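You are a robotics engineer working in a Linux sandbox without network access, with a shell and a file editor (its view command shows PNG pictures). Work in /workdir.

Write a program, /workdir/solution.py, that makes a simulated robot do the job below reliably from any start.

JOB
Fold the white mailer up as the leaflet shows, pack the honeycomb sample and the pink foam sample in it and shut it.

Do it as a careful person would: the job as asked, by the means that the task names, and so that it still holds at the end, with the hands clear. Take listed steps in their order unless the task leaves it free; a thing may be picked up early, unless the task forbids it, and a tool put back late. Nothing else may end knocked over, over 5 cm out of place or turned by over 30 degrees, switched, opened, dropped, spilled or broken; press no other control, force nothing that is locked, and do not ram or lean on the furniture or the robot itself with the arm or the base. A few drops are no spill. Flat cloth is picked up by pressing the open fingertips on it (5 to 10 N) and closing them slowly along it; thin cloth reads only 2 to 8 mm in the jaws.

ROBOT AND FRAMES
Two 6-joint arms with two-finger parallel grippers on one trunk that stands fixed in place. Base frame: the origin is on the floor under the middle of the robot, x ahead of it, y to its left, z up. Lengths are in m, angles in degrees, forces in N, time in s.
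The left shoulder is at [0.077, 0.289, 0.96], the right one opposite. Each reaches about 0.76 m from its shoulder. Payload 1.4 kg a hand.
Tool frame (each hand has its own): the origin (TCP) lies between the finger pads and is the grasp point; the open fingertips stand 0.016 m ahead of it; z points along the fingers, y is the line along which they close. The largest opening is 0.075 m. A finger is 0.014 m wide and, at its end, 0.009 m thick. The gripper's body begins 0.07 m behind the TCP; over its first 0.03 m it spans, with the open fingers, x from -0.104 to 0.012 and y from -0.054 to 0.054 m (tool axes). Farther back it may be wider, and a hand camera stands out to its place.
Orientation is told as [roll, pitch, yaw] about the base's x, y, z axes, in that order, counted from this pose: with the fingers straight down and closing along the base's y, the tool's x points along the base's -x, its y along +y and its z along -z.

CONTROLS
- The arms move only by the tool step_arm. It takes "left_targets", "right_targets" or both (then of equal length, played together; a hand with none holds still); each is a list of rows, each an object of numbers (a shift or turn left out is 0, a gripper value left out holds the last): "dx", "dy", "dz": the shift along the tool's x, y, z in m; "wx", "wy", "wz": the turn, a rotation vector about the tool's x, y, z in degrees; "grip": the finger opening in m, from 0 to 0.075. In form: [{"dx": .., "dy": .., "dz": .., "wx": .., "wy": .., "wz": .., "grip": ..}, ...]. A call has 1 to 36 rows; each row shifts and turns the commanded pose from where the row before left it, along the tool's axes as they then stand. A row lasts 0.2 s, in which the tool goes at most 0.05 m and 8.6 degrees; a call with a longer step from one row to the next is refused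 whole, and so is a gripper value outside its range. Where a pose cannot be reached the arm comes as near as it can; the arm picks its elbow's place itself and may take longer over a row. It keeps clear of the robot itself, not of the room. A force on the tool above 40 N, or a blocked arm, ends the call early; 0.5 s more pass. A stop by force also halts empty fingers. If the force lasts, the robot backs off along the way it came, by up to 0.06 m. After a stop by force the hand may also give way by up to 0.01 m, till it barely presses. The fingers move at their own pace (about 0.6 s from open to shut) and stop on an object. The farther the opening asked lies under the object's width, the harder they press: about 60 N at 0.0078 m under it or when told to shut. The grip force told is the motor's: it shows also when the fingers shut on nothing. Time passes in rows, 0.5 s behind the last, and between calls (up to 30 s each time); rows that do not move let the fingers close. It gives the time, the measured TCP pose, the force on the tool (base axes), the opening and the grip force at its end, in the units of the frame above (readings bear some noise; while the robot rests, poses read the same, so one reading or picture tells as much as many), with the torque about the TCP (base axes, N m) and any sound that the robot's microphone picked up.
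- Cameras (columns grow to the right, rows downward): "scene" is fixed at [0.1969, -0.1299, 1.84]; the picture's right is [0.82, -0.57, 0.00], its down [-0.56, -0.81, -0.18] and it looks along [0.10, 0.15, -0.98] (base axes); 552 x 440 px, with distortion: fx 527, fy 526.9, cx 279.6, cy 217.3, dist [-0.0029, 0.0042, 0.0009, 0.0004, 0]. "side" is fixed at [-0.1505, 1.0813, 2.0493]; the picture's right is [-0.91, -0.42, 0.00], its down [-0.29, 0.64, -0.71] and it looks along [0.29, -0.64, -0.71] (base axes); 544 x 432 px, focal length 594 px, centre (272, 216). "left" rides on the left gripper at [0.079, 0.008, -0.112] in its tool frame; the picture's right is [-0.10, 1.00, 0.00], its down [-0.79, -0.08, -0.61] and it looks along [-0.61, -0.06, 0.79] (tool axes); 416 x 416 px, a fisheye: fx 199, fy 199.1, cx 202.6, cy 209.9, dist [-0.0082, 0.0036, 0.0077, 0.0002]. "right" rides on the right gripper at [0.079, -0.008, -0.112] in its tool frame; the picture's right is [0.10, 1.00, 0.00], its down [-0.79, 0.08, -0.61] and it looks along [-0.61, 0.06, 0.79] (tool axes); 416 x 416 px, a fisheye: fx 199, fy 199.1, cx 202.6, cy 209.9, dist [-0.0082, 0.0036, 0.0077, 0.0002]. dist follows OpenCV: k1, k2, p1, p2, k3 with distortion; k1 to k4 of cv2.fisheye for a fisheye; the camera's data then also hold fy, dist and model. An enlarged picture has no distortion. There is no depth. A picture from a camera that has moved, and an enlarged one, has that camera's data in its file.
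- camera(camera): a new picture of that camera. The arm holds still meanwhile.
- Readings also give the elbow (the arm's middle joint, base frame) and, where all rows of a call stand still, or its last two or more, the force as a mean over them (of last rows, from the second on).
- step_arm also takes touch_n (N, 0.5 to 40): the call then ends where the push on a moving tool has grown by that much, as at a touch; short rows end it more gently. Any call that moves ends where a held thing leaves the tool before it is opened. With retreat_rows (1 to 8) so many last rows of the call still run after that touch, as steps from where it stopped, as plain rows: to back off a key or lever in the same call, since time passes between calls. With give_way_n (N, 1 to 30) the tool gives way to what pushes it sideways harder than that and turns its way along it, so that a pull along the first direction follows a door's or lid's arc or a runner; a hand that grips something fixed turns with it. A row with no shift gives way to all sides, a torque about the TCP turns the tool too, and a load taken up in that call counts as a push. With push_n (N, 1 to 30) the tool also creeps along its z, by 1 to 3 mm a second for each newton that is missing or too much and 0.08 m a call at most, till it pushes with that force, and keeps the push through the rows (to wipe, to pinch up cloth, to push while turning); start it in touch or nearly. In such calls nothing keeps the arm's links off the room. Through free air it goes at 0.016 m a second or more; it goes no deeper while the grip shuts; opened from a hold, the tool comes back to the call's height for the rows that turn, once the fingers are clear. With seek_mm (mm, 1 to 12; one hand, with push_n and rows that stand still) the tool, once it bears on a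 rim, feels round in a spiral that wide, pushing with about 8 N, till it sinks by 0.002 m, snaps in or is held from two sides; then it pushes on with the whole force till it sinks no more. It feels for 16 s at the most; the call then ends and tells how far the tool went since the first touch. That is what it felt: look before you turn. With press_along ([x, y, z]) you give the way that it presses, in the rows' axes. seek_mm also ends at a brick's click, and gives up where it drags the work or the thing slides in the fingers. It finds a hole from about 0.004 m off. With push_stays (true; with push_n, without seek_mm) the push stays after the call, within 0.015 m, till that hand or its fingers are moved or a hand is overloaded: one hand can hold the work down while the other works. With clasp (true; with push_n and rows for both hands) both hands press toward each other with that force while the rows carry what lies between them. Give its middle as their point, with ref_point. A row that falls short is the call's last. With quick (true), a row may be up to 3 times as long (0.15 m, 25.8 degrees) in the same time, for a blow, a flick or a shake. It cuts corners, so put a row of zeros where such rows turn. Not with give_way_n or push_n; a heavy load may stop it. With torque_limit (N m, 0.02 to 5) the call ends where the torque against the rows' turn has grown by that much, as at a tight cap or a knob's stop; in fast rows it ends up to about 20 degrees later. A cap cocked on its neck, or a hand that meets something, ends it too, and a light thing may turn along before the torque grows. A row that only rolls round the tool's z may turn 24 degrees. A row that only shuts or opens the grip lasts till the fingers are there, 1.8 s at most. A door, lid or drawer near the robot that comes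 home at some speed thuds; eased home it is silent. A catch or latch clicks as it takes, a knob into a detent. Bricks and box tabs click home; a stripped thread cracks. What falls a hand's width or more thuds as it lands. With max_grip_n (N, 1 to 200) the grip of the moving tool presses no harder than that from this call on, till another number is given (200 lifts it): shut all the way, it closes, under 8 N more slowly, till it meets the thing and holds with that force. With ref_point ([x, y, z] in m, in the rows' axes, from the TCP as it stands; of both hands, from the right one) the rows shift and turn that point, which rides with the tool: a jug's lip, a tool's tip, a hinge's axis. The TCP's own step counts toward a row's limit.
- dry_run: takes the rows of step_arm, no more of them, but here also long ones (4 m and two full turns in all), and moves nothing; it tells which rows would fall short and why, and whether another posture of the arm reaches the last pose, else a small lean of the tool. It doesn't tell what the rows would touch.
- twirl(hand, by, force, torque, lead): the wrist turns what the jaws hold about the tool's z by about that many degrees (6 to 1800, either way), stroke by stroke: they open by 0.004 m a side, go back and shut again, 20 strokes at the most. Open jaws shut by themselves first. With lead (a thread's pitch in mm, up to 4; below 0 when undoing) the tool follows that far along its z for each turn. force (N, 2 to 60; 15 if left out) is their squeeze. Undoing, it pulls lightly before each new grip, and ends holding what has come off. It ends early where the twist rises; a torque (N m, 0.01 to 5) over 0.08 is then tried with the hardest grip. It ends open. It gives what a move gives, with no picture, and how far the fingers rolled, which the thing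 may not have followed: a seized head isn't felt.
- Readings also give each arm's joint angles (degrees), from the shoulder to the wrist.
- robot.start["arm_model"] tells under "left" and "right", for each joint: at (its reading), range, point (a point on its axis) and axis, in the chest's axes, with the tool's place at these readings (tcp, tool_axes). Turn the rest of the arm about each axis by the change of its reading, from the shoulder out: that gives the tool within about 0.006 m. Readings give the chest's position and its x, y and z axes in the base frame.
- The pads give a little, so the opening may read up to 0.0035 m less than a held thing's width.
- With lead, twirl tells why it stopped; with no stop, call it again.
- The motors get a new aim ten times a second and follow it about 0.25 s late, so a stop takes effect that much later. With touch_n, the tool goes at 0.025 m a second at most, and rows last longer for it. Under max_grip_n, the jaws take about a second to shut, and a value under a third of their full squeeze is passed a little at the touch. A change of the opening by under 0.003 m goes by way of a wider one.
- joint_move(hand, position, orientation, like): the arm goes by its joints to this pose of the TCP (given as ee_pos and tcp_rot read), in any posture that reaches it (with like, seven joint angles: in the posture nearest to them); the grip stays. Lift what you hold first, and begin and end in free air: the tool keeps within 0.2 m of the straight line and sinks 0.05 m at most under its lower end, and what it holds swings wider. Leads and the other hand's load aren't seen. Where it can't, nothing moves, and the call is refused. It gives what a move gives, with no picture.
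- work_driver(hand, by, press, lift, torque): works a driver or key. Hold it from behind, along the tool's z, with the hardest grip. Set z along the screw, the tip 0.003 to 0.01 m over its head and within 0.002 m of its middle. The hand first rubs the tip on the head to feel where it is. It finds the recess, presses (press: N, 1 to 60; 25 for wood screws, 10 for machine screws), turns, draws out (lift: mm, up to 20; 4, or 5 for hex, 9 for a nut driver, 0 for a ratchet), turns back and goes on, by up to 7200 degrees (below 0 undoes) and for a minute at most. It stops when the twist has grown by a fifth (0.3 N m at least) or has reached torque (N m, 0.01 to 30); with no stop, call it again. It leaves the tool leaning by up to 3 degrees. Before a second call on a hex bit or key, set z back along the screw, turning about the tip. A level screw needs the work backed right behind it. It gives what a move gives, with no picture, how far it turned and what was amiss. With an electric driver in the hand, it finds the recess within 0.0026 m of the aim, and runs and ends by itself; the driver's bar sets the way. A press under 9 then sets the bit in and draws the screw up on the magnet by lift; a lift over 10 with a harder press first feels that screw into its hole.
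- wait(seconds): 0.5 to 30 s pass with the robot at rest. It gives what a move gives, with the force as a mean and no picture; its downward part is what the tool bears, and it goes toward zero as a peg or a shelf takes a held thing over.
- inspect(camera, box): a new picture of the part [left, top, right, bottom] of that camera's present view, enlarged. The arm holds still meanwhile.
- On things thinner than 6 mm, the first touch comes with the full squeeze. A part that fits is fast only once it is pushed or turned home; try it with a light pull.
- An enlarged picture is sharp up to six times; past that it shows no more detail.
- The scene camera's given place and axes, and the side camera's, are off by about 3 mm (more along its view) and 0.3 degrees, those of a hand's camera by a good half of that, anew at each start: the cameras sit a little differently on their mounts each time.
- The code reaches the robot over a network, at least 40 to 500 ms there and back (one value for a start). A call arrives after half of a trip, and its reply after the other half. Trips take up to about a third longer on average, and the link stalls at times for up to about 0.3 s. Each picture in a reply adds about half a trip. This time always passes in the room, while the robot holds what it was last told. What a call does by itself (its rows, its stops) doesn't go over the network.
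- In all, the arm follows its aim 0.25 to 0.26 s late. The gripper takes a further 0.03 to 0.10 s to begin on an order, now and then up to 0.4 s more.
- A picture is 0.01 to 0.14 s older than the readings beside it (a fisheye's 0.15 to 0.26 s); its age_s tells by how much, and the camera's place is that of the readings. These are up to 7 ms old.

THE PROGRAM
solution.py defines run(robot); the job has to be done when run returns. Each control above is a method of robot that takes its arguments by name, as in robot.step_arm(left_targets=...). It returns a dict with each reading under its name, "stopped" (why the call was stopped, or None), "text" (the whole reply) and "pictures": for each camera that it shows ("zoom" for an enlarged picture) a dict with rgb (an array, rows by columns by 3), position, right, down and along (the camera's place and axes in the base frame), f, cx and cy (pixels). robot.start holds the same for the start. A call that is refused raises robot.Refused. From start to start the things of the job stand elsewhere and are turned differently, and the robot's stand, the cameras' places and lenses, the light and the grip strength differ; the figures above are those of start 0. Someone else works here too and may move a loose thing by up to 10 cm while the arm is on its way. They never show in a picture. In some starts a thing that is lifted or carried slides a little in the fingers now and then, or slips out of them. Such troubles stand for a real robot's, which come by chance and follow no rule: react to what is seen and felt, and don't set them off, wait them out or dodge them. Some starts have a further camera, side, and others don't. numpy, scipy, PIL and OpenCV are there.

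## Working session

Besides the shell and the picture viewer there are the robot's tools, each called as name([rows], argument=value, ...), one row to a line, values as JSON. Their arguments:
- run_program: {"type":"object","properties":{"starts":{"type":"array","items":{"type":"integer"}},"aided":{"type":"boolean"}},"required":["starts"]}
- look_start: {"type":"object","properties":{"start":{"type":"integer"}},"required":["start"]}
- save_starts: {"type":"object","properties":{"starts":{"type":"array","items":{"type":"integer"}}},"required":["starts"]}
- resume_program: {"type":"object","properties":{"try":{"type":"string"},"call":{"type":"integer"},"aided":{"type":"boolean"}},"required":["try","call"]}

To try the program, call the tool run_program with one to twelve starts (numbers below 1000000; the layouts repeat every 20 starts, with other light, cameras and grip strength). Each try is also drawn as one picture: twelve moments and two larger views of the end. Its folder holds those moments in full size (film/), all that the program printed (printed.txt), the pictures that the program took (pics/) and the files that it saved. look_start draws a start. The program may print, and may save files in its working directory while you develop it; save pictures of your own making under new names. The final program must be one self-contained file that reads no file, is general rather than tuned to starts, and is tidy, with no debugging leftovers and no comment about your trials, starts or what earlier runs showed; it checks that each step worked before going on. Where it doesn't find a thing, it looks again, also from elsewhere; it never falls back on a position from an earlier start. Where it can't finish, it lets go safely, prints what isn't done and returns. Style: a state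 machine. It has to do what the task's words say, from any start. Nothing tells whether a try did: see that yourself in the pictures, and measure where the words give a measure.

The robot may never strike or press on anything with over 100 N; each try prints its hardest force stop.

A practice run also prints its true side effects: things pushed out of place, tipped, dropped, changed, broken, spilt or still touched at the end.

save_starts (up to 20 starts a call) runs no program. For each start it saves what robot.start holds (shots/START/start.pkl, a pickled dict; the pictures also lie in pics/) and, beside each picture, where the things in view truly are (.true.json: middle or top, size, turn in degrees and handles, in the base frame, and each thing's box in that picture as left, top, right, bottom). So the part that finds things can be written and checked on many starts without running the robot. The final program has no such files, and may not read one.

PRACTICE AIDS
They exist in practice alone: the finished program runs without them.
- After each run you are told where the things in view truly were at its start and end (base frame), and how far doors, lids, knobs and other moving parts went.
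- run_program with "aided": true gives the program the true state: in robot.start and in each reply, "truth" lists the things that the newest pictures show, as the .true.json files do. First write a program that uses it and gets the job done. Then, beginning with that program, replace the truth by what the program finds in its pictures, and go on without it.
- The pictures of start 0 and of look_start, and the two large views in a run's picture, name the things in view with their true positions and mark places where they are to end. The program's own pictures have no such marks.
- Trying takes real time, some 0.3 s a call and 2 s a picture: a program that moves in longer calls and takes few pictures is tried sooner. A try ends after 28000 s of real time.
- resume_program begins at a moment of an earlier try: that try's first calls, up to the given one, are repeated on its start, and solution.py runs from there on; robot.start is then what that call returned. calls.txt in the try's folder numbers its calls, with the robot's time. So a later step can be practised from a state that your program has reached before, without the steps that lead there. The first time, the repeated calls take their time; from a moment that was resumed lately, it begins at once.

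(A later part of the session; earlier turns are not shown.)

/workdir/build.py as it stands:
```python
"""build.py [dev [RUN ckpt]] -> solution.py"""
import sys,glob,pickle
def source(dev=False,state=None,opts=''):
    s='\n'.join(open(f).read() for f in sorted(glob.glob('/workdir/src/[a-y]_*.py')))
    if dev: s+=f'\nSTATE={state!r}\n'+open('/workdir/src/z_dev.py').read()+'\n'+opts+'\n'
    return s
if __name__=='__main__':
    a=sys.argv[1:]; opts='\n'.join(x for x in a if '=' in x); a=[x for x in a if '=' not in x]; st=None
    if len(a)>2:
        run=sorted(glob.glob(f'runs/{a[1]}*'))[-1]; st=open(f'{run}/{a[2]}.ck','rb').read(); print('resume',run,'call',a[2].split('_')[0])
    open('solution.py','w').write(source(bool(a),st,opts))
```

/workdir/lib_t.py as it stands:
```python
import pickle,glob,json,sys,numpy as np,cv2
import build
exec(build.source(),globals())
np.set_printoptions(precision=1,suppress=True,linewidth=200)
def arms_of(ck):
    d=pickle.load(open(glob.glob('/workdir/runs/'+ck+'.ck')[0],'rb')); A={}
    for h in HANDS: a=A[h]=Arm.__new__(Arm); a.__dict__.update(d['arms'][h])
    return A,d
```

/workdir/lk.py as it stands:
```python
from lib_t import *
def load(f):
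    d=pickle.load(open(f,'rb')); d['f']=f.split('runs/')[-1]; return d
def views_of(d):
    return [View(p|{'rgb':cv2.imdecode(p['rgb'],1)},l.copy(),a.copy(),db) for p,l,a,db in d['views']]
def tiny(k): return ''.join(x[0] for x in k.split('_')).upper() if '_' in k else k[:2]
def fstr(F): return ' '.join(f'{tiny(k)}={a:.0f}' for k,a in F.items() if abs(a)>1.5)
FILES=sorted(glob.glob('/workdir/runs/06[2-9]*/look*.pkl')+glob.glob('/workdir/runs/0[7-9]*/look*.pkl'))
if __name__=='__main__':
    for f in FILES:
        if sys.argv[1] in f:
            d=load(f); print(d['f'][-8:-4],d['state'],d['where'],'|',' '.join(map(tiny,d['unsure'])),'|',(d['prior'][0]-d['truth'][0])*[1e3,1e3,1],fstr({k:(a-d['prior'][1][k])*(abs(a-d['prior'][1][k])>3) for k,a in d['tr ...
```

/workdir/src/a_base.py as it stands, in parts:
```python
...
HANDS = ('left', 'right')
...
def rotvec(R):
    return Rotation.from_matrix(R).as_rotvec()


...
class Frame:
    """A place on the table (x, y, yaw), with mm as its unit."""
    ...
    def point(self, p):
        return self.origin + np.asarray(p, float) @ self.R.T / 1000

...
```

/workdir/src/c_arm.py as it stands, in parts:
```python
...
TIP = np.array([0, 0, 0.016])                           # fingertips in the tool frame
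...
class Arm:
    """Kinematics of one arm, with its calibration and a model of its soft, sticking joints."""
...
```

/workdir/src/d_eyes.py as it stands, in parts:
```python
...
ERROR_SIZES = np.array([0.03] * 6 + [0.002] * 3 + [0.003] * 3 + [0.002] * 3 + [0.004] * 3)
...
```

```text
truly, parts that move: white mailer back wall turns from 90 (shut) to 0 (open) degrees: -0 at the start, -0 to 138.4 on the way, 90.9 at the end; white mailer right back ear turns from 90 (shut) to 0 (open) degrees: 0 at the start, -5.6 to 144.5 on the way, 89.5 at the end; white mailer right outer wall turns from 90 (shut) to 0 (open) degrees: -0 at the start, -0.1 to 90.4 on the way, 89.6 at the end; white mailer lid turns from 90 (shut) to 0 (open) degrees: -0 at the start, -4.2 to 91.8 on the way, 80 at the end; white mailer right lid wing turns from 90 (shut) to 0 (open) degrees: 0 at the start, -2.9 to 157.7 on the way, 92.9 at the end; white mailer right wall top turns from 90 (shut) to 0 (open) degrees: -0 at the start, -0 to 99.3 on the way, 81.8 at the end; white mailer front wall turns from 90 (shut) to 0 (open) degrees: 0 at the start, 0 to 146.8 on the way, 89.2 at the end; white mailer right front ear turns from 90 (shut) to 0 (open) degrees: -0 at the start, -24.3 to 148.9 on the way, 89.4 at the end
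shut_lid: stopped in row 2 (left hand): the force on the tool passed its limit at 40 N (the readings are from after the stop); the commanded pose is now the measured one
END None {'shut_lid': 4}

start 19: the program ran to its end; ended at 1346 s after 610 calls; force stops 2, the hardest at 40 N; side effects: none; picture: runs/064_start19/film.png
truly, at the start (base frame, m): white mailer middle [0.319, 0.122, 0.741], turned -91.0 degrees; honeycomb sample middle [0.42, -0.144, 0.749], turned 72.0 degrees; white mailer inside top [0.323, 0.122, 0.743], turned -91.0 degrees; pink foam sample middle [0.605, -0.082, 0.748], turned 38.0 degrees; white mailer front wall middle [0.238, 0.123, 0.741], turned to -0.0 degrees (shut 90.0, open 0.0); white mailer back wall middle [0.4, 0.121, 0.741], turned to -0.0 degrees (shut 90.0, open 0.0); white mailer left outer wall middle [0.32, 0.25, 0.741], turned to -0.0 degrees (shut 90.0, open 0.0); white mailer left front ear middle [0.241, 0.24, 0.741], turned to -0.0 degrees (shut 90.0, open 0.0); white mailer right outer wall middle [0.318, -0.006, 0.741], turned to -0.0 degrees (shut 90.0, open 0.0); white mailer left back ear middle [0.4, 0.238, 0.741], turned to 0.0 degrees (shut 90.0, open 0.0); white mailer right front ear middle [0.238, 0.005, 0.741], turned to -0.0 degrees (shut 90.0, open 0.0); white mailer left wall top middle [0.321, 0.283, 0.741], turned to -0.0 degrees (shut 90.0, open 0.0); white mailer right back ear middle [0.397, 0.004, 0.741], turned to 0.0 degrees (shut 90.0, open 0.0); white mailer right wall top middle [0.317, -0.039, 0.741], turned to -0.0 degrees (shut 90.0, open 0.0); white mailer lid middle [0.48, 0.12, 0.741], turned to -0.0 degrees (shut 90.0, open 0.0); white mailer left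 inner wall middle [0.321, 0.315, 0.741], turned to -0.0 degrees (shut 90.0, open 0.0)
truly, at the end (base frame, m): white mailer middle [0.386, 0.122, 0.741], turned -85.0 degrees; honeycomb sample middle [0.39, 0.129, 0.752], turned 96.0 degrees; white mailer inside top [0.39, 0.123, 0.743], turned -85.0 degrees; pink foam sample middle [0.392, 0.13, 0.769], turned 97.0 degrees; white mailer right wall top middle [0.394, 0.027, 0.801], turned to 81.7 degrees (shut 90.0, open 0.0); white mailer left wall top middle [0.378, 0.217, 0.801], turned to 80.8 degrees (shut 90.0, open 0.0); white mailer right outer wall middle [0.395, 0.024, 0.771], turned to 89.6 degrees (shut 90.0, open 0.0); white mailer left outer wall middle [0.378, 0.22, 0.771], turned to 89.6 degrees (shut 90.0, open 0.0); white mailer right inner wall middle [0.394, 0.031, 0.773], turned to 97.5 degrees (shut 90.0, open 0.0); white mailer left inner wall middle [0.378, 0.213, 0.773], turned to 98.4 degrees (shut 90.0, open 0.0); white mailer left front ear middle [0.349, 0.215, 0.77], turned to 89.4 degrees (shut 90.0, open 0.0); white mailer right lid wing middle [0.394, 0.038, 0.779], turned to 96.1 degrees (shut 90.0, open 0.0); white mailer left lid wing middle [0.379, 0.207, 0.779], turned to 95.7 degrees (shut 90.0, open 0.0); white mailer right back ear middle [0.423, 0.03, 0.769], turned to 89.5 degrees (shut 90.0, open 0.0); white mailer left back ear middle [0.406, 0.219, 0.769], turned to 89.5 degrees (shut 90.0, open 0.0); white mailer lid middle [0.387, 0.122, 0.801], turned to 88.8 degrees (shut 90.0, open 0.0)
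truly, parts that move: white mailer front wall turns from 90 (shut) to 0 (open) degrees: -0 at the start, -0 to 144 on the way, 89.1 at the end; white mailer back wall turns from 90 (shut) to 0 (open) degrees: -0 at the start, -0 to 138.2 on the way, 90.9 at the end; white mailer left outer wall turns from 90 (shut) to 0 (open) degrees: -0 at the start, -0 to 90.3 on the way, 89.6 at the end; white mailer left front ear turns from 90 (shut) to 0 (open) degrees: -0 at the start, -16.8 to 144.9 on the way, 89.4 at the end; white mailer right outer wall turns from 90 (shut) to 0 (open) degrees: -0 at the start, -0.1 to 90 on the way, 89.6 at the end; white mailer left back ear turns from 90 (shut) to 0 (open) degrees: 0 at the start, -1.2 to 140.5 on the way, 89.5 at the end; white mailer right front ear turns from 90 (shut) to 0 (open) degrees: -0 at the start, -16.8 to 145.1 on the way, 89.4 at the end; white mailer left wall top turns from 90 (shut) to 0 (open) degrees: -0 at the start, -0 to 98.9 on the way, 80.8 at the end
fold_side left: stopped in row 1 (right hand): the force on the tool passed its limit at 40 N (the readings are from after the stop); the commanded pose is now the measured one
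recovering from fold_side left: stopped in row 10 (right hand): the force on the tool passed its limit at 40 N (the readings are from after the stop); the commanded pose is now the measured one
END None {'fold_side left': 3}
```

```bash
cd /workdir; ./lg '064_start11*' 'place_blank' 'zzz' | grep -v "   fit\|search" | head -75 | cut -c1-150
```

```text
===== 34 place_blank t=61
35 drag l[-136 29 13] e[-1 -3 -1] r1 f0 g0.2/46 r[136 27 13] e[1 -4 -2] r1 f0 g0.0/42  | [0.1 0. ] -0.0
36 drag l[-136 32 5] e[-1 0 1] r0 f9 g0.2/46 r[135 28 3] e[0 -3 -1] r1 f9 g0.0/42  | [0.1 0. ] -0.0
37 drag l[-254 -61 2] e[-11 8 -2] r3 f10 g0.2/45 r[-20 77 5] e[-3 0 0] r1 f10 g0.0/43  | [-102.3 -12.1] 25.6
38 drag l[-256 -59 51] e[-2 2 -1] r1 f0 g0.2/46 r[-22 79 56] e[-2 1 1] r1 f0 g0.0/42  | [-102.3 -12.1] 25.6
39 home l[-229 -8 130] e[1 1 1] r0 f0 g0.2/45 r[231 -10 129] e[1 0 -1] r0 f0 g0.0/43  | [0.2 8.7] -3.3
   track 0.024 0.79
  ERR [-2.2  1.2  0.5] 
43 LOOK [316.4 182.4 -83.7] ba=2
===== 43 place_blank t=79
===== 45 calibrate fine t=83
46 calibrate l[-249 -25 151] e[-1 3 1] r1 f0 g0.2/45 r[251 -2 154] e[-1 3 4] r1 f0 g0.0/42  | [1.5 2. ] -0.5
47 calibrate l[-179 45 119] e[2 0 -1] r0 f0 g0.2/45  | [1.5 2.1] -0.5
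49 calibrate l[-53 121 48] e[1 0 -2] r0 f0 g0.2/45  | [1.6 2.1] -0.6
51 calibrate l[-8 -17 79] e[-1 0 -1] r0 f0 g0.2/45  | [1.6 2.1] -0.5
53 calibrate l[-189 -24 121] e[-1 2 1] r1 f0 g0.2/46  | [1.5 2.1] -0.5
55 calibrate l[-168 -3 80] e[1 1 1] r0 f0 g0.2/45  | [1.6 2.1] -0.5
57 calibrate l[-24 -57 121] e[2 1 1] r1 f0 g0.2/45  | [1.6 2.1] -0.5
59 calibrate l[-22 124 120] e[2 1 0] r0 f0 g0.2/45  | [1.6 2.2] -0.6
61 calibrate l[-86 141 79] e[0 1 -1] r0 f0 g0.2/45  | [1.6 2.1] -0.6
63 calibrate l[-249 -27 151] e[-1 1 1] r0 f0 g0.2/45  | [1.5 2. ] -0.5
64 calibrate r[222 -25 119] e[-1 1 -1] r0 f0 g0.0/42  | [1.5 2.1] -0.5
66 calibrate r[179 71 45] e[0 -1 -5] r1 f0 g0.0/42  | [1.6 2.1] -0.6
68 calibrate r[143 131 51] e[-2 1 1] r0 f0 g0.0/42  | [1.6 2.1] -0.6
70 calibrate r[101 -52 119] e[-3 0 -1] r0 f0 g0.0/43  | [1.6 2.1] -0.5
72 calibrate r[184 -38 119] e[0 0 -1] r1 f0 g0.0/43  | [1.5 2.1] -0.5
74 calibrate r[80 8 59] e[-1 1 -1] r0 f0 g0.0/42  | [1.6 2.1] -0.6
76 calibrate r[63 -24 78] e[0 -1 -2] r1 f0 g0.0/42  | [1.6 2.1] -0.5
78 calibrate r[171 34 49] e[1 2 -1] r1 f0 g0.0/42  | [1.6 2.1] -0.5
80 calibrate r[251 -2 151] e[-1 3 1] r1 f0 g0.0/42  | [1.5 2. ] -0.5
cal True 16 [ 3.3 -1.6 -0.8] 13s [ 2.4 -0.7  1.  -8.7 -0.4  3.9] [-2.7  0.4 -0.5 -0.6 -0.6 -1.1]
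===== 81 lift_back t=160
82 press r[28 4 12] e[-2 -1 0] r0 f0 g0.0/42  | [-0.7 0.6] -0.2
83 press r[32 4 5] e[2 -1 -1] r1 f14 g0.0/42  | [-0.7 0.6] -0.2
   track 0.024 0.66
  ERR [ 0.8 -1.2  0.2] 
87 LOOK [321.1 180.4 -84.6] ba=2 li=-2
88 meet_edge l[-111 210 13] e[1 0 -2] r0 f0 g0.2/45  | [-1.3 -0.7] -0.2
89 meet_edge l[-112 208 6] e[1 -1 1] r0 f0 g0.2/46  | [-1.3 -0.7] -0.2
92 meet_edge l[-111 209 6] e[1 0 7] r0 f4 g0.2/45  | [-1.3 -0.7] -0.2
93 meet_edge l[-101 174 9] e[10 -34 3] r7 f7 g0.2/45  | [-1.4 -0.6] -0.1
94 meet_edge l[-93 157 5] e[6 -17 -4] r4 f7 g0.2/45  | [-1.3 -0.6] -0.1
95 meet_edge l[-87 141 5] e[5 -16 0] r4 f7 g0.2/46  | [-1.3 -0.6] -0.1
96 meet_edge l[-82 133 5] e[4 -8 0] r2 f7 g0.2/46  | [-1.3 -0.5] -0.1
97 meet_edge l[-76 125 4] e[4 -7 0] r2 f7 g0.2/46  | [-1.3 -0.5] -0.1
98 lift_by_edge l[-61 -35 138] e[15 0 -6] r4 f7 g0.2/46  | [-1.3 -0.5] -0.0
99 lift_by_edge l[-74 82 105] e[2 2 0] r0 f0 g0.2/45  | [-1.5 -0.4] -0.1
100 lift_back l[-189 63 170] e[1 2 0] r0 f0 g0.2/45  | [-1.8 -0.4] 0.0
101 unpress r[26 6 41] e[-3 3 5] r1 f0 g0.0/42  | [-1.8 -0.4] 0.0
102 lift_back r[151 -17 108] e[1 3 -2] r0 f0 g0.0/42  | [-1.7 -0.4] -0.0
103 home l[-229 -7 130] e[1 3 0] r0 f0 g0.2/46 r[228 -8 129] e[-2 2 -1] r0 f0 g0.0/42  | [-1.6 -0.3] -0.0
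   track 0.024 0.8
  ERR [ 1.1 -0.3  0. ] 
107 LOOK [321.8 181.6 -84.6] 
===== 107 lift_back t=227
110 press r[30 3 11] e[0 -2 -1] r0 f0 g0.0/43  | [-1.1 -0.3] -0.2
111 press r[34 3 5] e[4 -2 -1] r1 f14 g0.0/42  | [-1.1 -0.3] -0.2
   track 0.024 0.63
  ERR [ 0.7 -1.   0.2] 
115 LOOK [322.  181.8 -84.6] fr=2 ba=2 li=-2 LW=-2
116 meet_edge l[-110 210 13] e[2 1 -3] r0 f0 g0.2/45  | [-1.4 -0.4] -0.1
117 meet_edge l[-111 210 6] e[2 0 1] r0 f0 g0.2/45  | [-1.4 -0.4] -0.1
120 meet_edge l[-110 210 6] e[2 0 7] r0 f4 g0.2/45  | [-1.4 -0.4] -0.1
121 meet_edge l[-99 179 10] e[10 -30 4] r7 f7 g0.2/45  | [-1.3 -0.3] -0.0
122 meet_edge l[-93 158 5] e[5 -20 -5] r4 f7 g0.2/45  | [-1.3 -0.3] -0.0
123 meet_edge l[-87 146 5] e[5 -12 0] r3 f7 g0.2/45  | [-1.3 -0.3] -0.0
124 meet_edge l[-82 139 5] e[3 -6 0] r2 f7 g0.2/45  | [-1.3 -0.3] -0.0
125 meet_edge l[-77 131 5] e[4 -7 0] r3 f7 g0.2/46  | [-1.3 -0.3] -0.0
126 lift_by_edge l[-62 -31 140] e[14 -2 -6] r4 f7 g0.2/46  | [-1.3 -0.3] 0.0
127 lift_by_edge l[-76 86 105] e[0 0 -1] r0 f0 g0.2/45  | [-1.4 -0.2] -0.0
128 lift_back l[-190 63 170] e[0 1 0] r0 f0 g0.2/45  | [-1.3 -0.3] 0.0
129 unpress r[26 6 41] e[-4 1 4] r1 f0 g0.0/42  | [-1.4 0.1] -0.1
130 lift_back r[152 -17 112] e[2 3 1] r0 f0 g0.0/42  | [-1.6 0.1] -0.0
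131 home l[-231 -8 130] e[0 2 0] r0 f0 g0.2/45 r[231 -10 130] e[1 0 0] r0 f0 g0.0/42  | [-1.6 -0. ] -0.0
   track 0.024 0.8
```

```bash
cd /workdir && cat sh2.py; ls runs/064_start11/ | head -40; grep -n "place_for_walls" runs/064_start11/log.txt | head -3; python - <<'EOF'
import json,glob
for i in range(20):
    T={}
    for f in glob.glob(f'shots/{i}/pics/*.true.json'):
        for x in json.load(open(f))['things']: T[x['name']]=x
    print(i,[(k,v.get('centre'),v.get('yaw')) for k,v in T.items() if 'leaf' in k.lower() or 'card' in k.lower()])
EOF
```

```text
from lk import *
def draw(im,view,m,col=(255,0,0),sc=1):
    sh=Shape(m); vis=sh.cast(view.lens,sh.points)>-0.004
    for p in view.project(sh.points[vis]): cv2.circle(im,tuple(np.clip(p*sc+(sc-1)/2,-1e4,1e4).round().astype(int).tolist()),1,col,-1)
def row(d,h=400,over=True):
    out=[]
    for v in views_of(d):
        im=v.picture['rgb']; sc=h/im.shape[0]; im=cv2.resize(im,None,fx=sc,fy=sc,interpolation=cv2.INTER_AREA if sc<1 else cv2.INTER_CUBIC)
        if over: draw(im,v,Mailer(*d['truth'][:2]),sc=sc)
        out.append(cv2.resize(im,(h,h)) if im.shape[1]!=h else im)
    im=np.hstack(out); cv2.putText(im,d['f'][4:]+' '+d['state']+' '+d['where'],(3,14),0,.45,(255,255,0),1); return im
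if __name__=='__main__':
    run,*ns=sys.argv[1:]
    rows=[row(load(f),330,False) for f in FILES if run+'/' in f and int(f[-8:-4]) in map(int,ns)]
    if len(rows)%2: rows.append(rows[0]*0)
    cv2.imwrite('v/a.png',np.vstack([np.hstack(rows[i:i+2]) for i in range(0,len(rows),2)])[...,::-1])
0_survey.ck
107_lift_back.ck
135_lift_back.ck
162_lift_back.ck
190_lift_back.ck
218_lift_back.ck
246_lift_back.ck
274_end.ck
28_make_room_honeycomb.ck
31_make_room_foam.ck
34_place_blank.ck
43_place_blank.ck
81_lift_back.ck
8_calibrate_rough.ck
calls.txt
film
film.png
log.txt
look0043.pkl
look0087.pkl
look0107.pkl
look0115.pkl
look0135.pkl
look0143.pkl
look0162.pkl
look0170.pkl
look0190.pkl
look0198.pkl
look0218.pkl
look0226.pkl
look0246.pkl
look0254.pkl
look0274.pkl
pics
printed.txt
solution.py
0 []
1 []
2 []
3 []
4 []
5 []
6 []
7 []
8 []
9 []
10 []
11 []
12 []
13 []
14 []
15 []
16 []
17 []
18 []
19 []
```

```bash
cd /workdir && ls runs/064_start11/pics | sed -n '20,50p' | tr '\n' ' '; ls runs/064_start11/film; python - <<'EOF'
import cv2,numpy as np,glob
from lk import *
d=load('runs/064_start11/look0087.pkl'); V=views_of(d)
a=cv2.imread('shots/11/pics/000_scene.png')[...,::-1]
ims=[cv2.resize(x,(int(x.shape[1]*520/x.shape[0]),520)) for x in (a,V[0].picture['rgb'],V[2].picture['rgb'])]
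cv2.imwrite('v/a.png',np.hstack(ims)[...,::-1])
EOF
```

```text
018_left.png 020_left.json 020_left.png 024_right.json 024_right.png 027_right.json 027_right.png 029_right.json 029_right.png 032_right.json 032_right.png 034_zoom.json 034_zoom.png 037_right.json 037_right.png 038_scene.json 038_scene.png 040_right.json 040_right.png 041_scene.json 041_scene.png 050_left.json 050_left.png 051_right.json 051_right.png 052_zoom.json 052_zoom.png 059_left.json 059_left.png 061_left.json 061_left.png 00_0s.png
01_25s.png
02_55s.png
03_75s.png
04_102s.png
05_136s.png
06_199s.png
07_253s.png
08_313s.png
09_396s.png
10_494s.png
11_594s.png
```

View /workdir/v/a.png

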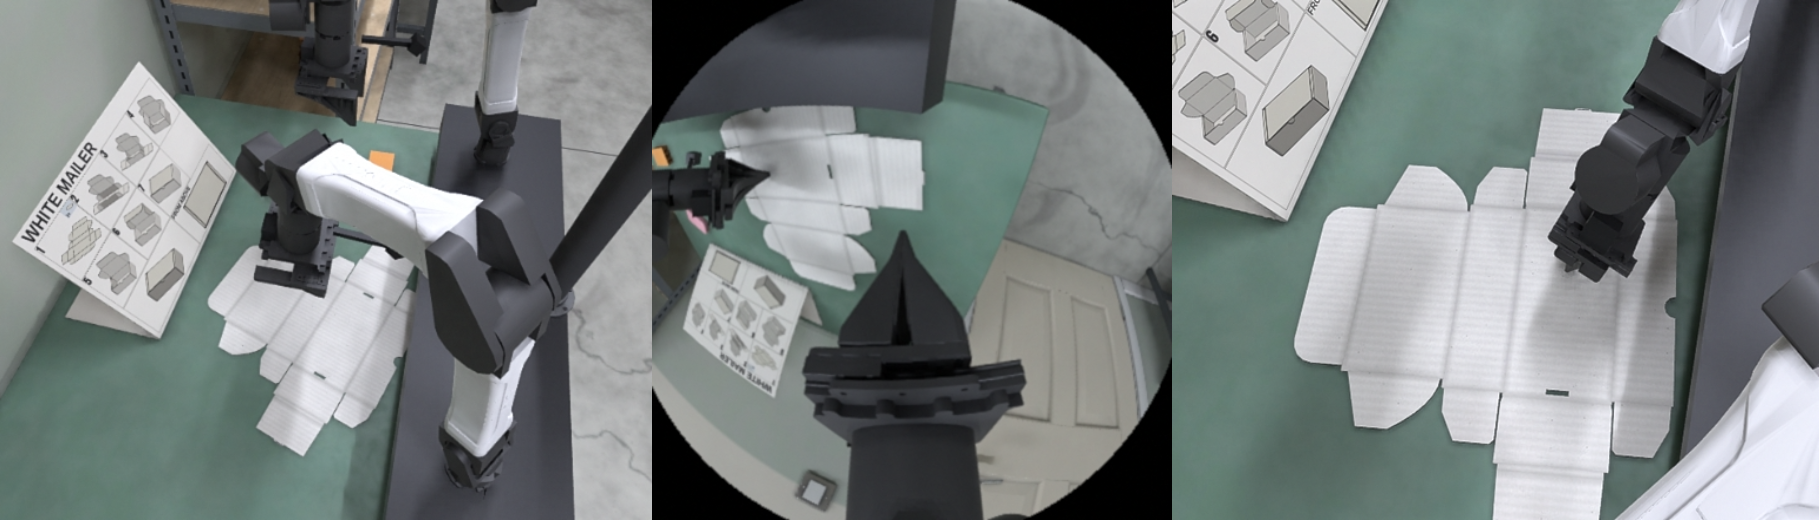

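```bash
cd /workdir && for s in 0 1 2 3 4 6 8 9 11 12 13 19; do echo "-- $s $(grep '^cal' runs/064_start$s/log.txt | tail -1 | cut -c1-120)"; ./lg "064_start$s" lift_back tip_blank | grep "LOOK\|meet_edge" | head -8 | cut -c1-52 | awk '{$1="";printf "%s;",$0}' | sed 's/meet_edge//g; s/g0[^;]*//g' | cut -c1-260; echo; done; grep -n "^\(8[89]\|9[0-3]\)" runs/064_start11/calls.txt | cut -c1-200
```

```text
-- 0 cal True 16 [-1.1 -0.8 -0. ] 8s [-1.   0.2 -0.1  2.3  0.9 -0.2] [ 1.2  0.6 -0.3 -0.8  0.3  1.2]
 LOOK [316.2 182.4 -80.9];  l[-110 207 14] e[2 -1 -2] r0 f0 ;  l[-111 208 5] e[2 0 0] r0 f0 ;  l[-113 208 -1] e[-1 0 0] r0 f4 ;  l[-109 202 -1] e[4 -5 1] r1 f7 ;  l[-110 201 0] e[-2 1 0] r0 f7 ; LOOK [317. 183.5 -80.8] ba=43;

-- 1 cal True 16 [ 0.1  0.1 -0.1] 9s [-0.1  0.5 -0.2  0.2  2.3  0.2] [ 0.6  0.8 -0.2 -1.7  0.6  4.5]
 LOOK [352.1 180.9 -80.7];  l[-111 206 12] e[2 -2 -4] r1 f0 ;  l[-111 206 3] e[1 -2 -2] r1 f0 ;  l[-112 207 -1] e[1 -1 0] r0 f4 ;  l[-108 202 -1] e[3 -3 0] r1 f7 ;  l[-108 201 -1] e[0 1 0] r0 f7 ;  l[-107 201 -1] e[-1 2 0] r1 f7 ; LOOK [352.8 181.8 -80.7] ba=4

-- 2 cal True 15 [-0.4 -2.  -0.2] 9s [ 1.9 -0.1  0.3 -3.2  1.6 -1.8] [-1.1  1.2 -0.3  1.4  1.7  0.7]
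 LOOK [354.2 173.7 -80.3];  l[-113 207 13] e[0 -1 -3] r1 f0 ;  l[-113 207 4] e[0 -1 -1] r0 f0 ;  l[-112 206 -1] e[1 -2 0] r1 f4 ;  l[-110 202 -1] e[1 -2 0] r1 f7 ;  l[-110 201 -1] e[-1 1 0] r0 f7 ; LOOK [355.1 174.5 -80.3] ba=42 tu=2;

-- 3 cal True 16 [-0.9 -2.1 -0.3] 9s [ 2.4  0.5 -0.1  0.3  2.3 -3.8] [-1.8  0.9  0.1  4.3  0.2  2.7]
 LOOK [324.2 180.9 -81.4];  l[-112 207 14] e[1 -1 -2] r0 f0 ;  l[-112 209 4] e[1 1 -1] r0 f0 ;  l[-114 205 -1] e[-1 -3 0] r1 f4 ;  l[-112 201 0] e[1 -3 0] r1 f7 ;  l[-112 200 0] e[-1 1 0] r0 f7 ; LOOK [324.8 181.5 -81.3] ba=42 tu=2;

-- 4 cal True 16 [-0.4 -1.9 -0.1] 8s [ 0.2  0.4 -0.3 -0.1 -1.7 -1.4] [-0.8  0.8  0.2  1.2  0.2 -3.6]
 LOOK [354.7 180.8 -81.5];  l[-112 207 14] e[1 -1 -3] r1 f0 ;  l[-112 208 4] e[1 0 -1] r0 f0 ;  l[-111 206 -2] e[2 -3 -1] r1 f4 ;  l[-107 201 -1] e[3 -3 0] r1 f7 ;  l[-107 201 -1] e[-1 1 0] r1 f7 ; LOOK [355.6 181.4 -81.4] ba=43 tu=2;

-- 6 cal True 16 [ 0.  -1.2 -0.1] 9s [ 0.2  0.1 -0.4 -1.6  1.7  0.4] [ 0.1  0.7 -0.1 -2.6  0.3  3.8]
 LOOK [352.4 184.6 -81.6];  l[-112 206 13] e[1 -2 -3] r0 f0 ;  l[-111 208 4] e[1 0 -1] r0 f0 ;  l[-113 206 0] e[0 -2 1] r0 f4 ;  l[-110 201 0] e[2 -4 0] r1 f7 ;  l[-110 201 0] e[-1 1 0] r0 f7 ; LOOK [353.2 185.4 -81.5] ba=41;

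-- 8 cal True 16 [ 0.3 -1.5 -0.1] 11s [-0.4  0.5 -0.2 -1.6 -1.9  2. ] [-0.6  1.2 -0.9 -0.8 -1.6  0.2]
 LOOK [356. 183.9 -80.7];  l[-112 205 13] e[1 -4 -4] r1 f0 ;  l[-112 207 4] e[1 -1 -1] r0 f0 ;  l[-112 207 0] e[0 -1 1] r0 f4 ;  l[-109 201 0] e[3 -4 0] r1 f7 ;  l[-108 201 0] e[-1 2 0] r1 f7 ; LOOK [356.9 185.3 -80.5] ba=43 tu=2;

-- 9 cal True 16 [-0.4 -0.5 -0. ] 9s [-1.5  0.3  0.4  1.6 -1.  -0.5] [ 1.6  0.6 -0.6 -1.3  1.1  2.7]
 LOOK [301.5 178.1 -80.9];  l[-110 208 13] e[2 0 -3] r0 f0 ;  l[-111 208 4] e[2 0 -1] r0 f0 ;  l[-113 207 -1] e[0 -1 0] r0 f4 ;  l[-110 202 -1] e[2 -3 1] r1 f7 ;  l[-109 202 -1] e[-1 2 0] r1 f7 ; LOOK [302.4 179. -80.8] ba=41;

-- 11 cal True 16 [ 3.3 -1.6 -0.8] 13s [ 2.4 -0.7  1.  -8.7 -0.4  3.9] [-2.7  0.4 -0.5 -0.6 -0.6 -1.1]
 LOOK [321.1 180.4 -84.6] ba=2 li=-2;  l[-111 210 13] e[1 0 -2] r0 f0 ;  l[-112 208 6] e[1 -1 1] r0 f0 ;  l[-111 209 6] e[1 0 7] r0 f4 ;  l[-101 174 9] e[10 -34 3] r7 f7 ;  l[-93 157 5] e[6 -17 -4] r4 f7 ;  l[-87 141 5] e[5 -16 0] r4 f7 ;  l[-82 133 5] e[4 -8 

-- 12 cal True 16 [-0.3 -1.3  0. ] 7s [-0.9  1.2 -0.3 -0.5 -1.7  2.3] [ 0.6  0.9 -0.1 -1.5  1.  -0.5]
 LOOK [354.5 180.7 -83.4];  l[-112 208 13] e[1 0 -3] r0 f0 ;  l[-111 208 4] e[1 0 -1] r0 f0 ;  l[-113 209 -2] e[0 1 -1] r0 f4 ;  l[-109 202 -2] e[3 -5 0] r2 f7 ;  l[-108 202 -1] e[-1 2 0] r0 f7 ; LOOK [354.8 182. -83.2] ba=42 li=2;

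-- 13 cal True 16 [ 0.3 -0.   0. ] 10s [-1.6  0.6 -0.6  0.6  0.6 -0.9] [ 1.9  0.5 -0.  -4.5  0.7  1.7]
 LOOK [305. 182.3 -78.9];  l[-112 206 15] e[1 -2 -1] r0 f0 ;  l[-112 208 4] e[1 0 -1] r0 f0 ;  l[-112 208 -1] e[0 0 0] r0 f4 ;  l[-109 202 0] e[3 -4 0] r1 f7 ;  l[-109 202 0] e[-1 1 0] r0 f7 ; LOOK [305.7 183.7 -78.9] ba=41 li=2;

-- 19 cal True 16 [-1.  -2.6 -0.4] 9s [ 0.7  0.3 -0.2  1.  -0.6 -1.6] [-0.8  0.5  0.1  3.2  0.2  1.4]
 LOOK [352.4 179.4 -81.7];  l[-110 208 12] e[3 0 -4] r0 f0 ;  l[-111 207 3] e[2 -2 -2] r0 f0 ;  l[-113 206 -2] e[0 -2 -1] r0 f4 ;  l[-110 202 -2] e[2 -3 0] r1 f7 ;  l[-109 201 -2] e[0 1 0] r0 f7 ; LOOK [352.9 179.9 -81.7] ba=43;

88:88 186.6 s step_arm
89:89 188.4 s step_arm
90:90 189.6 s step_arm
91:91 190.8 s step_arm
92:92 192.6 s step_arm
93:93 194.4 s step_arm
```

```bash
cd /workdir && cat lib_t.py; grep "^cal\|   fit" runs/064_start11/log.txt | cut -c1-120 | tr '\n' ';'; cat > cal0.py <<'EOF'
import build,pickle,sys,glob
exec(build.source())
np.set_printoptions(precision=1,suppress=True,linewidth=200)
def get(run):
    f=sorted(glob.glob(f'runs/{run}/*_lift_back.ck'),key=lambda f:int(f.split('/')[-1].split('_')[0]))[0]; d=pickle.load(open(f,'rb')); arms={}
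    for h in HANDS: a=arms[h]=Arm.__new__(Arm); a.__dict__.update(d['arms'][h])
    return d,arms
if __name__=='__main__':
  for run in sys.argv[1:]:
    d,arms=get(run); R=d['eyes']['rounds']
    for h,a in arms.items(): print(h,np.degrees(a.errors[:6]),a.errors[6:9]*1e3,np.degrees(a.errors[9:12]),a.errors[12:15]*1e3,np.degrees(a.errors[15:]))
    pl=Frame(d['box'][0])
    for h,post,lens,axes in R[-1][1]:
        p,Rr=arms[h].lens(post,arms[h].errors); tw=rotvec(pl.R@axes@Rr.T); lever=Rr@arms[h].mount[1].T@(TIP-arms[h].mount[0])
        print(h[0],np.degrees(post).round(),(pl.point(lens)-p+np.cross(tw,lever))*1e3,np.degrees(tw).round(2).tolist())
EOF
python cal0.py 064_start11
```

```text
import pickle,glob,json,sys,numpy as np,cv2
import build
exec(build.source(),globals())
np.set_printoptions(precision=1,suppress=True,linewidth=200)
def arms_of(ck):
    d=pickle.load(open(glob.glob('/workdir/runs/'+ck+'.ck')[0],'rb')); A={}
    for h in HANDS: a=A[h]=Arm.__new__(Arm); a.__dict__.update(d['arms'][h])
    return A,d
   fit 160;   fit 159;   fit 146;   fit 210;   fit 169;   fit 142;   fit 127;   fit 177;cal True 8 [24.9 -6.2 -2.4] 3s [ 2.2 -1.4  0.8 -8.1 -0.1  3.8] [-2.5  0.8 -0.9 -0.6 -0.4 -1. ];   fit 138;   fit 143;   fit 155;   fit 177;   fit 219;   fit 177;   fit 150;   fit 187;   fit 147;   fit 206;   fit 110;   fit 176;   fit 171;   fit 236;   fit 195;   fit 192;   fit 225;cal True 16 [ 3.3 -1.6 -0.8] 13s [ 2.4 -0.7  1.  -8.7 -0.4  3.9] [-2.7  0.4 -0.5 -0.6 -0.6 -1.1];   fit 204;left [ 2.4 -0.7  1.  -8.7 -0.4  3.9] [0.9 0.5 0.2] [-0.3  0.  -0. ] [-2.5  4.   2.3] [-0.4 -0.9 -0. ]
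right [-2.7  0.4 -0.5 -0.6 -0.6 -1.1] [-1.   0.5 -0.4] [-0. -0. -0.] [ 1.4 -3.2 -0.4] [ 0.1 -0.7 -0. ]
l [ -4.  28.  99.  73.  99. -36.] [ 0.2 -0.2  1. ] [0.11, -0.15, 0.05]
l [  4.  26. 117.  31.  74. -66.] [-0.   0.7  0.7] [-0.12, -0.22, 0.07]
l [ 27. -11. 155.  20. 109.  90.] [ 1.5 -0.8 -0.1] [0.09, -0.18, 0.1]
l [-53.  34. 116.  77.  55.  32.] [-1.8  0.4 -0.2] [0.05, 0.04, -0.0]
l [-52.  20. 142.  30.  41.  23.] [ 0.5 -1.2  1.9] [-0.1, -0.3, -0.34]
l [ 39. -18. 146.  48. 120.  83.] [-0.5  0.6  0.7] [0.03, 0.14, -0.05]
l [ 21.  35.  88.  64. 104. -42.] [-1.5 -0.2  0.2] [0.13, -0.01, 0.04]
l [-20.  25. 137.  -9.  29. -72.] [-0.1  0.6  0.7] [-0.05, -0.3, -0.23]
r [38. 36. 86. 64. 77. 36.] [ 0.2 -0.2 -0.3] [0.1, -0.17, -0.06]
r [ 26.  46. 126. -48.  46.  51.] [-1.2  0.1  2.1] [-0.16, -0.11, -0.22]
r [ 42.  41. 100.  -1.  80. -14.] [0.9 0.6 0.4] [0.11, 0.02, 0.14]
r [ 75.  47.  67.  66. 112. -26.] [-1.2  0.6  0.4] [0.05, -0.18, 0.3]
r [ 38.   7. 144. -17.  45. -42.] [ 0.3  0.1 -0.6] [0.1, -0.04, 0.09]
r [ 68.  56.  63.  53. 120.  25.] [ 1.1 -1.1  0.8] [0.06, -0.03, -0.09]
r [ 61.  27. 119.   1.  99.  98.] [-0.4  0.2  0.5] [0.04, 0.0, -0.05]
r [28. 49. 95. 34. 49. 80.] [ 1.6 -0.7  0.9] [0.08, 0.04, -0.28]
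```

```bash
cd /workdir && cat > cal1.py <<'EOF'
from cal0 import *
RUNS=[r.split('/')[-1] for r in sorted(glob.glob('runs/06[34]_*'))]
for run in RUNS:
    d,arms=get(run); R=d['eyes']['rounds']; pl=Frame(d['box'][0]); o={h:[] for h in HANDS}
    for h,post,lens,axes in R[-1][1]:
        p,Rr=arms[h].lens(post,arms[h].errors); tw=rotvec(pl.R@axes@Rr.T); lever=Rr@arms[h].mount[1].T@(TIP-arms[h].mount[0])
        o[h].append(np.r_[(pl.point(lens)-p+np.cross(tw,lever))*1e3,np.degrees(tw)])
    print(run,*[(np.sqrt((np.array(o[h])**2).mean(0)).round(2).tolist(),round(np.degrees(np.abs(arms[h].errors[:6]).max()),1)) for h in HANDS])
EOF
python cal1.py | sed 's/np.float64//g'; for s in 0 3 4 13; do grep -m2 -A1 "drag" runs/064_start$s/log.txt | sed -n 2p | cut -c1-100; done
```

```text
063_start10 ([0.4, 0.39, 0.33, 0.06, 0.04, 0.07], (1.8)) ([0.72, 0.56, 0.52, 0.05, 0.1, 0.11], (1.7))
063_start14 ([0.49, 0.36, 0.44, 0.06, 0.05, 0.08], (2.2)) ([0.7, 0.5, 0.53, 0.08, 0.09, 0.16], (1.1))
063_start19 ([0.34, 0.41, 0.3, 0.05, 0.06, 0.08], (1.6)) ([0.66, 0.74, 0.54, 0.06, 0.13, 0.16], (3.2))
063_start2 ([0.42, 0.28, 0.32, 0.04, 0.06, 0.09], (3.2)) ([0.68, 0.38, 0.56, 0.11, 0.11, 0.13], (1.7))
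063_start5 ([0.42, 0.55, 0.45, 0.09, 0.04, 0.13], (3.6)) ([0.67, 0.82, 0.51, 0.07, 0.1, 0.15], (1.2))
063_start7 ([0.31, 0.59, 0.37, 0.07, 0.04, 0.07], (2.0)) ([0.62, 0.74, 0.6, 0.04, 0.05, 0.1], (4.0))
064_start0 ([0.51, 0.34, 0.23, 0.08, 0.06, 0.08], (2.3)) ([0.7, 0.63, 0.58, 0.06, 0.06, 0.13], (1.2))
064_start1 ([0.37, 0.25, 0.41, 0.07, 0.07, 0.08], (2.3)) ([0.77, 0.79, 0.6, 0.05, 0.06, 0.17], (4.5))
064_start11 ([1.02, 0.65, 0.88, 0.09, 0.19, 0.16], (8.7)) ([0.96, 0.57, 0.92, 0.1, 0.1, 0.18], (2.7))
064_start12 ([0.33, 0.33, 0.49, 0.07, 0.04, 0.05], (2.3)) ([0.6, 0.42, 0.34, 0.09, 0.04, 0.12], (1.5))
064_start13 ([0.32, 0.28, 0.29, 0.06, 0.07, 0.07], (1.6)) ([0.79, 0.67, 0.44, 0.08, 0.07, 0.15], (4.5))
064_start19 ([0.42, 0.38, 0.27, 0.06, 0.12, 0.07], (1.6)) ([0.63, 0.56, 0.49, 0.07, 0.17, 0.16], (3.2))
064_start2 ([0.42, 0.15, 0.3, 0.05, 0.07, 0.11], (3.2)) ([0.74, 0.48, 0.6, 0.13, 0.12, 0.14], (1.7))
064_start3 ([0.34, 0.48, 0.32, 0.07, 0.07, 0.07], (3.8)) ([0.81, 0.53, 0.77, 0.08, 0.15, 0.13], (4.3))
064_start4 ([0.36, 0.36, 0.42, 0.04, 0.06, 0.11], (1.7)) ([0.7, 0.57, 0.49, 0.12, 0.11, 0.15], (3.6))
064_start6 ([0.34, 0.3, 0.26, 0.04, 0.04, 0.07], (1.7)) ([0.72, 0.72, 0.48, 0.06, 0.06, 0.15], (3.8))
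064_start8 ([0.41, 0.35, 0.28, 0.06, 0.06, 0.06], (2.0)) ([0.82, 0.77, 0.52, 0.05, 0.05, 0.13], (1.6))
064_start9 ([0.54, 0.23, 0.19, 0.06, 0.06, 0.05], (1.6)) ([0.44, 0.65, 0.39, 0.04, 0.06, 0.11], (2.7))
36 drag l[-133 36 2] e[2 1 -2] r0 f9 g0.3/44 r[137 31 3] e[2 -3 -1] r1 f9 g0.2/41  | [0. -0.] -0.0
39 drag l[-135 31 3] e[0 0 -1] r0 f9 g0.0/39 r[136 26 3] e[1 -4 -1] r1 f9 g0.0/44  | [-0. 0.1] 0.0
36 drag l[-135 7 2] e[0 -3 -2] r1 f9 g0.0/40 r[136 7 3] e[1 -3 -1] r1 f9 g0.0/40  | [0. -0.1] 0.0
36 drag l[-134 34 3] e[1 1 -1] r0 f9 g0.0/41 r[135 29 5] e[0 -5 1] r1 f9 g0.0/44  | [0. -0.] -0.0
```

```bash
cd /workdir && cat > cal2.py <<'EOF'
from cal0 import *
def refit(run,sizes,use=(0,1),loss='soft_l1',show=False):
    d,arms=get(run); rounds=[d['eyes']['rounds'][i] for i in use]
    def unpack(x):
        e=x[:36].reshape(2,18)*sizes; e[:,16]+=.02*x[36]
        return dict(zip(HANDS,e)),[Frame(p+s*[.01,.01,1]) for (p,_),s in zip(rounds,x[37:].reshape(-1,3))]
    def misses(x):
        E,P=unpack(x); rows=[x]
        for place,(_,seen) in zip(P,rounds):
            for h,post,lens,axes in seen:
                p,R=arms[h].lens(post,E[h]); tw=rotvec(place.R@axes@R.T); lever=R@arms[h].mount[1].T@(TIP-arms[h].mount[0])
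                rows+=[(place.point(lens)-p+np.cross(tw,lever))/.0005,tw/.002]
        return np.concatenate(rows)
    r=least_squares(misses,np.zeros(37+3*len(rounds)),loss=loss,f_scale=2,ftol=1e-6); E,P=unpack(r.x)
    F=r.fun[len(r.x):].reshape(-1,6)*([.5]*3+[.115]*3)
    print(run,use,np.sqrt((F**2).mean(0)).round(2).tolist(),r.x[36:])
    for h,e in E.items(): print('  ',h,np.degrees(e[:6]),e[6:9]*1e3,np.degrees(e[9:12]),e[12:15]*1e3,np.degrees(e[15:]))
    if show: print(F.round(1))
    return E,P,arms,d
if __name__=='__main__':
    S=ERROR_SIZES.copy(); W=S.copy(); W[:6]=.1
    refit('064_start11',S); refit('064_start11',W,show=True); refit('064_start11',W,(1,))
EOF
python cal2.py
```

```text
064_start11 (0, 1) [0.94, 0.54, 1.01, 0.12, 0.22, 0.16] [-0.7  2.5 -0.8 -2.5  0.3 -0.2 -0.8]
   left [ 2.4 -0.7  1.  -8.7 -0.4  3.9] [0.9 0.5 0.2] [-0.3  0.  -0. ] [-2.5  4.   2.3] [-0.4 -0.9 -0. ]
   right [-2.7  0.4 -0.5 -0.6 -0.6 -1.1] [-1.   0.5 -0.4] [-0. -0. -0.] [ 1.4 -3.2 -0.4] [ 0.1 -0.7 -0. ]
064_start11 (0, 1) [0.95, 0.54, 1.01, 0.12, 0.22, 0.16] [-0.7  2.5 -0.8 -2.6  0.4 -0.2 -0.9]
   left [ 2.5 -0.7  1.  -8.7 -0.4  3.9] [0.9 0.6 0.1] [-0.3  0.  -0. ] [-1.9  4.1  2.4] [-0.4 -0.9 -0. ]
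   right [-2.8  0.4 -0.5 -0.6 -0.6 -1.1] [-1.   0.5 -0.4] [-0. -0. -0.] [ 1.  -3.2 -0.4] [ 0.1 -0.7 -0. ]
[[ 0.6 -0.1 -0.9 -0.   0.4 -0.1]
 [ 0.1  0.2 -1.5 -0.1  0.4  0. ]
 [ 1.4 -0.2 -2.1 -0.3  0.1  0. ]
 [-1.1  0.1 -0.9  0.   0.5 -0.1]
 [-0.1 -0.2 -0.7 -0.2  0.1 -0. ]
 [-0.2  0.7 -0.8 -0.   0.1  0.1]
 [ 0.4 -0.6 -1.  -0.2  0.3 -0.1]
 [-1.5  0.2 -1.  -0.2  0.1  0.3]
 [ 0.2 -0.2  1.   0.1 -0.1  0. ]
 [ 0.   0.7  0.7 -0.1 -0.2  0.1]
 [ 1.5 -0.8 -0.2  0.1 -0.2  0.1]
 [-1.8  0.4 -0.2  0.   0.  -0. ]
 [ 0.5 -1.1  1.9 -0.1 -0.3 -0.3]
 [-0.5  0.6  0.7  0.   0.1 -0.1]
 [-1.5 -0.2  0.3  0.1 -0.   0. ]
 [-0.1  0.6  0.7 -0.1 -0.3 -0.2]
 [ 0.2 -0.2 -0.3  0.1 -0.2 -0.1]
 [-1.2  0.1  2.1 -0.2 -0.1 -0.2]
 [ 0.8  0.6  0.4  0.1  0.   0.1]
 [-1.2  0.6  0.4  0.1 -0.2  0.3]
 [ 0.3  0.1 -0.6  0.1 -0.   0.1]
 [ 1.1 -1.1  0.8  0.1 -0.  -0.1]
 [-0.4  0.2  0.5  0.   0.  -0. ]
 [ 1.6 -0.7  0.9  0.1  0.  -0.3]]
064_start11 (1,) [0.98, 0.64, 0.6, 0.08, 0.12, 0.16] [-0.8  0.5 -0.4 -1.2]
   left [ 2.8 -0.6  0.9 -8.7 -0.4  3.9] [1.1 0.4 0. ] [-0.3  0.1 -0. ] [-0.7  3.7  2.2] [-0.3 -1.1 -0. ]
   right [-3.1  0.3 -0.2 -0.7 -0.7 -1. ] [-0.8  0.4 -0.5] [ 0. -0. -0.] [ 0.5 -3.3 -0.5] [ 0.  -0.8 -0. ]
```

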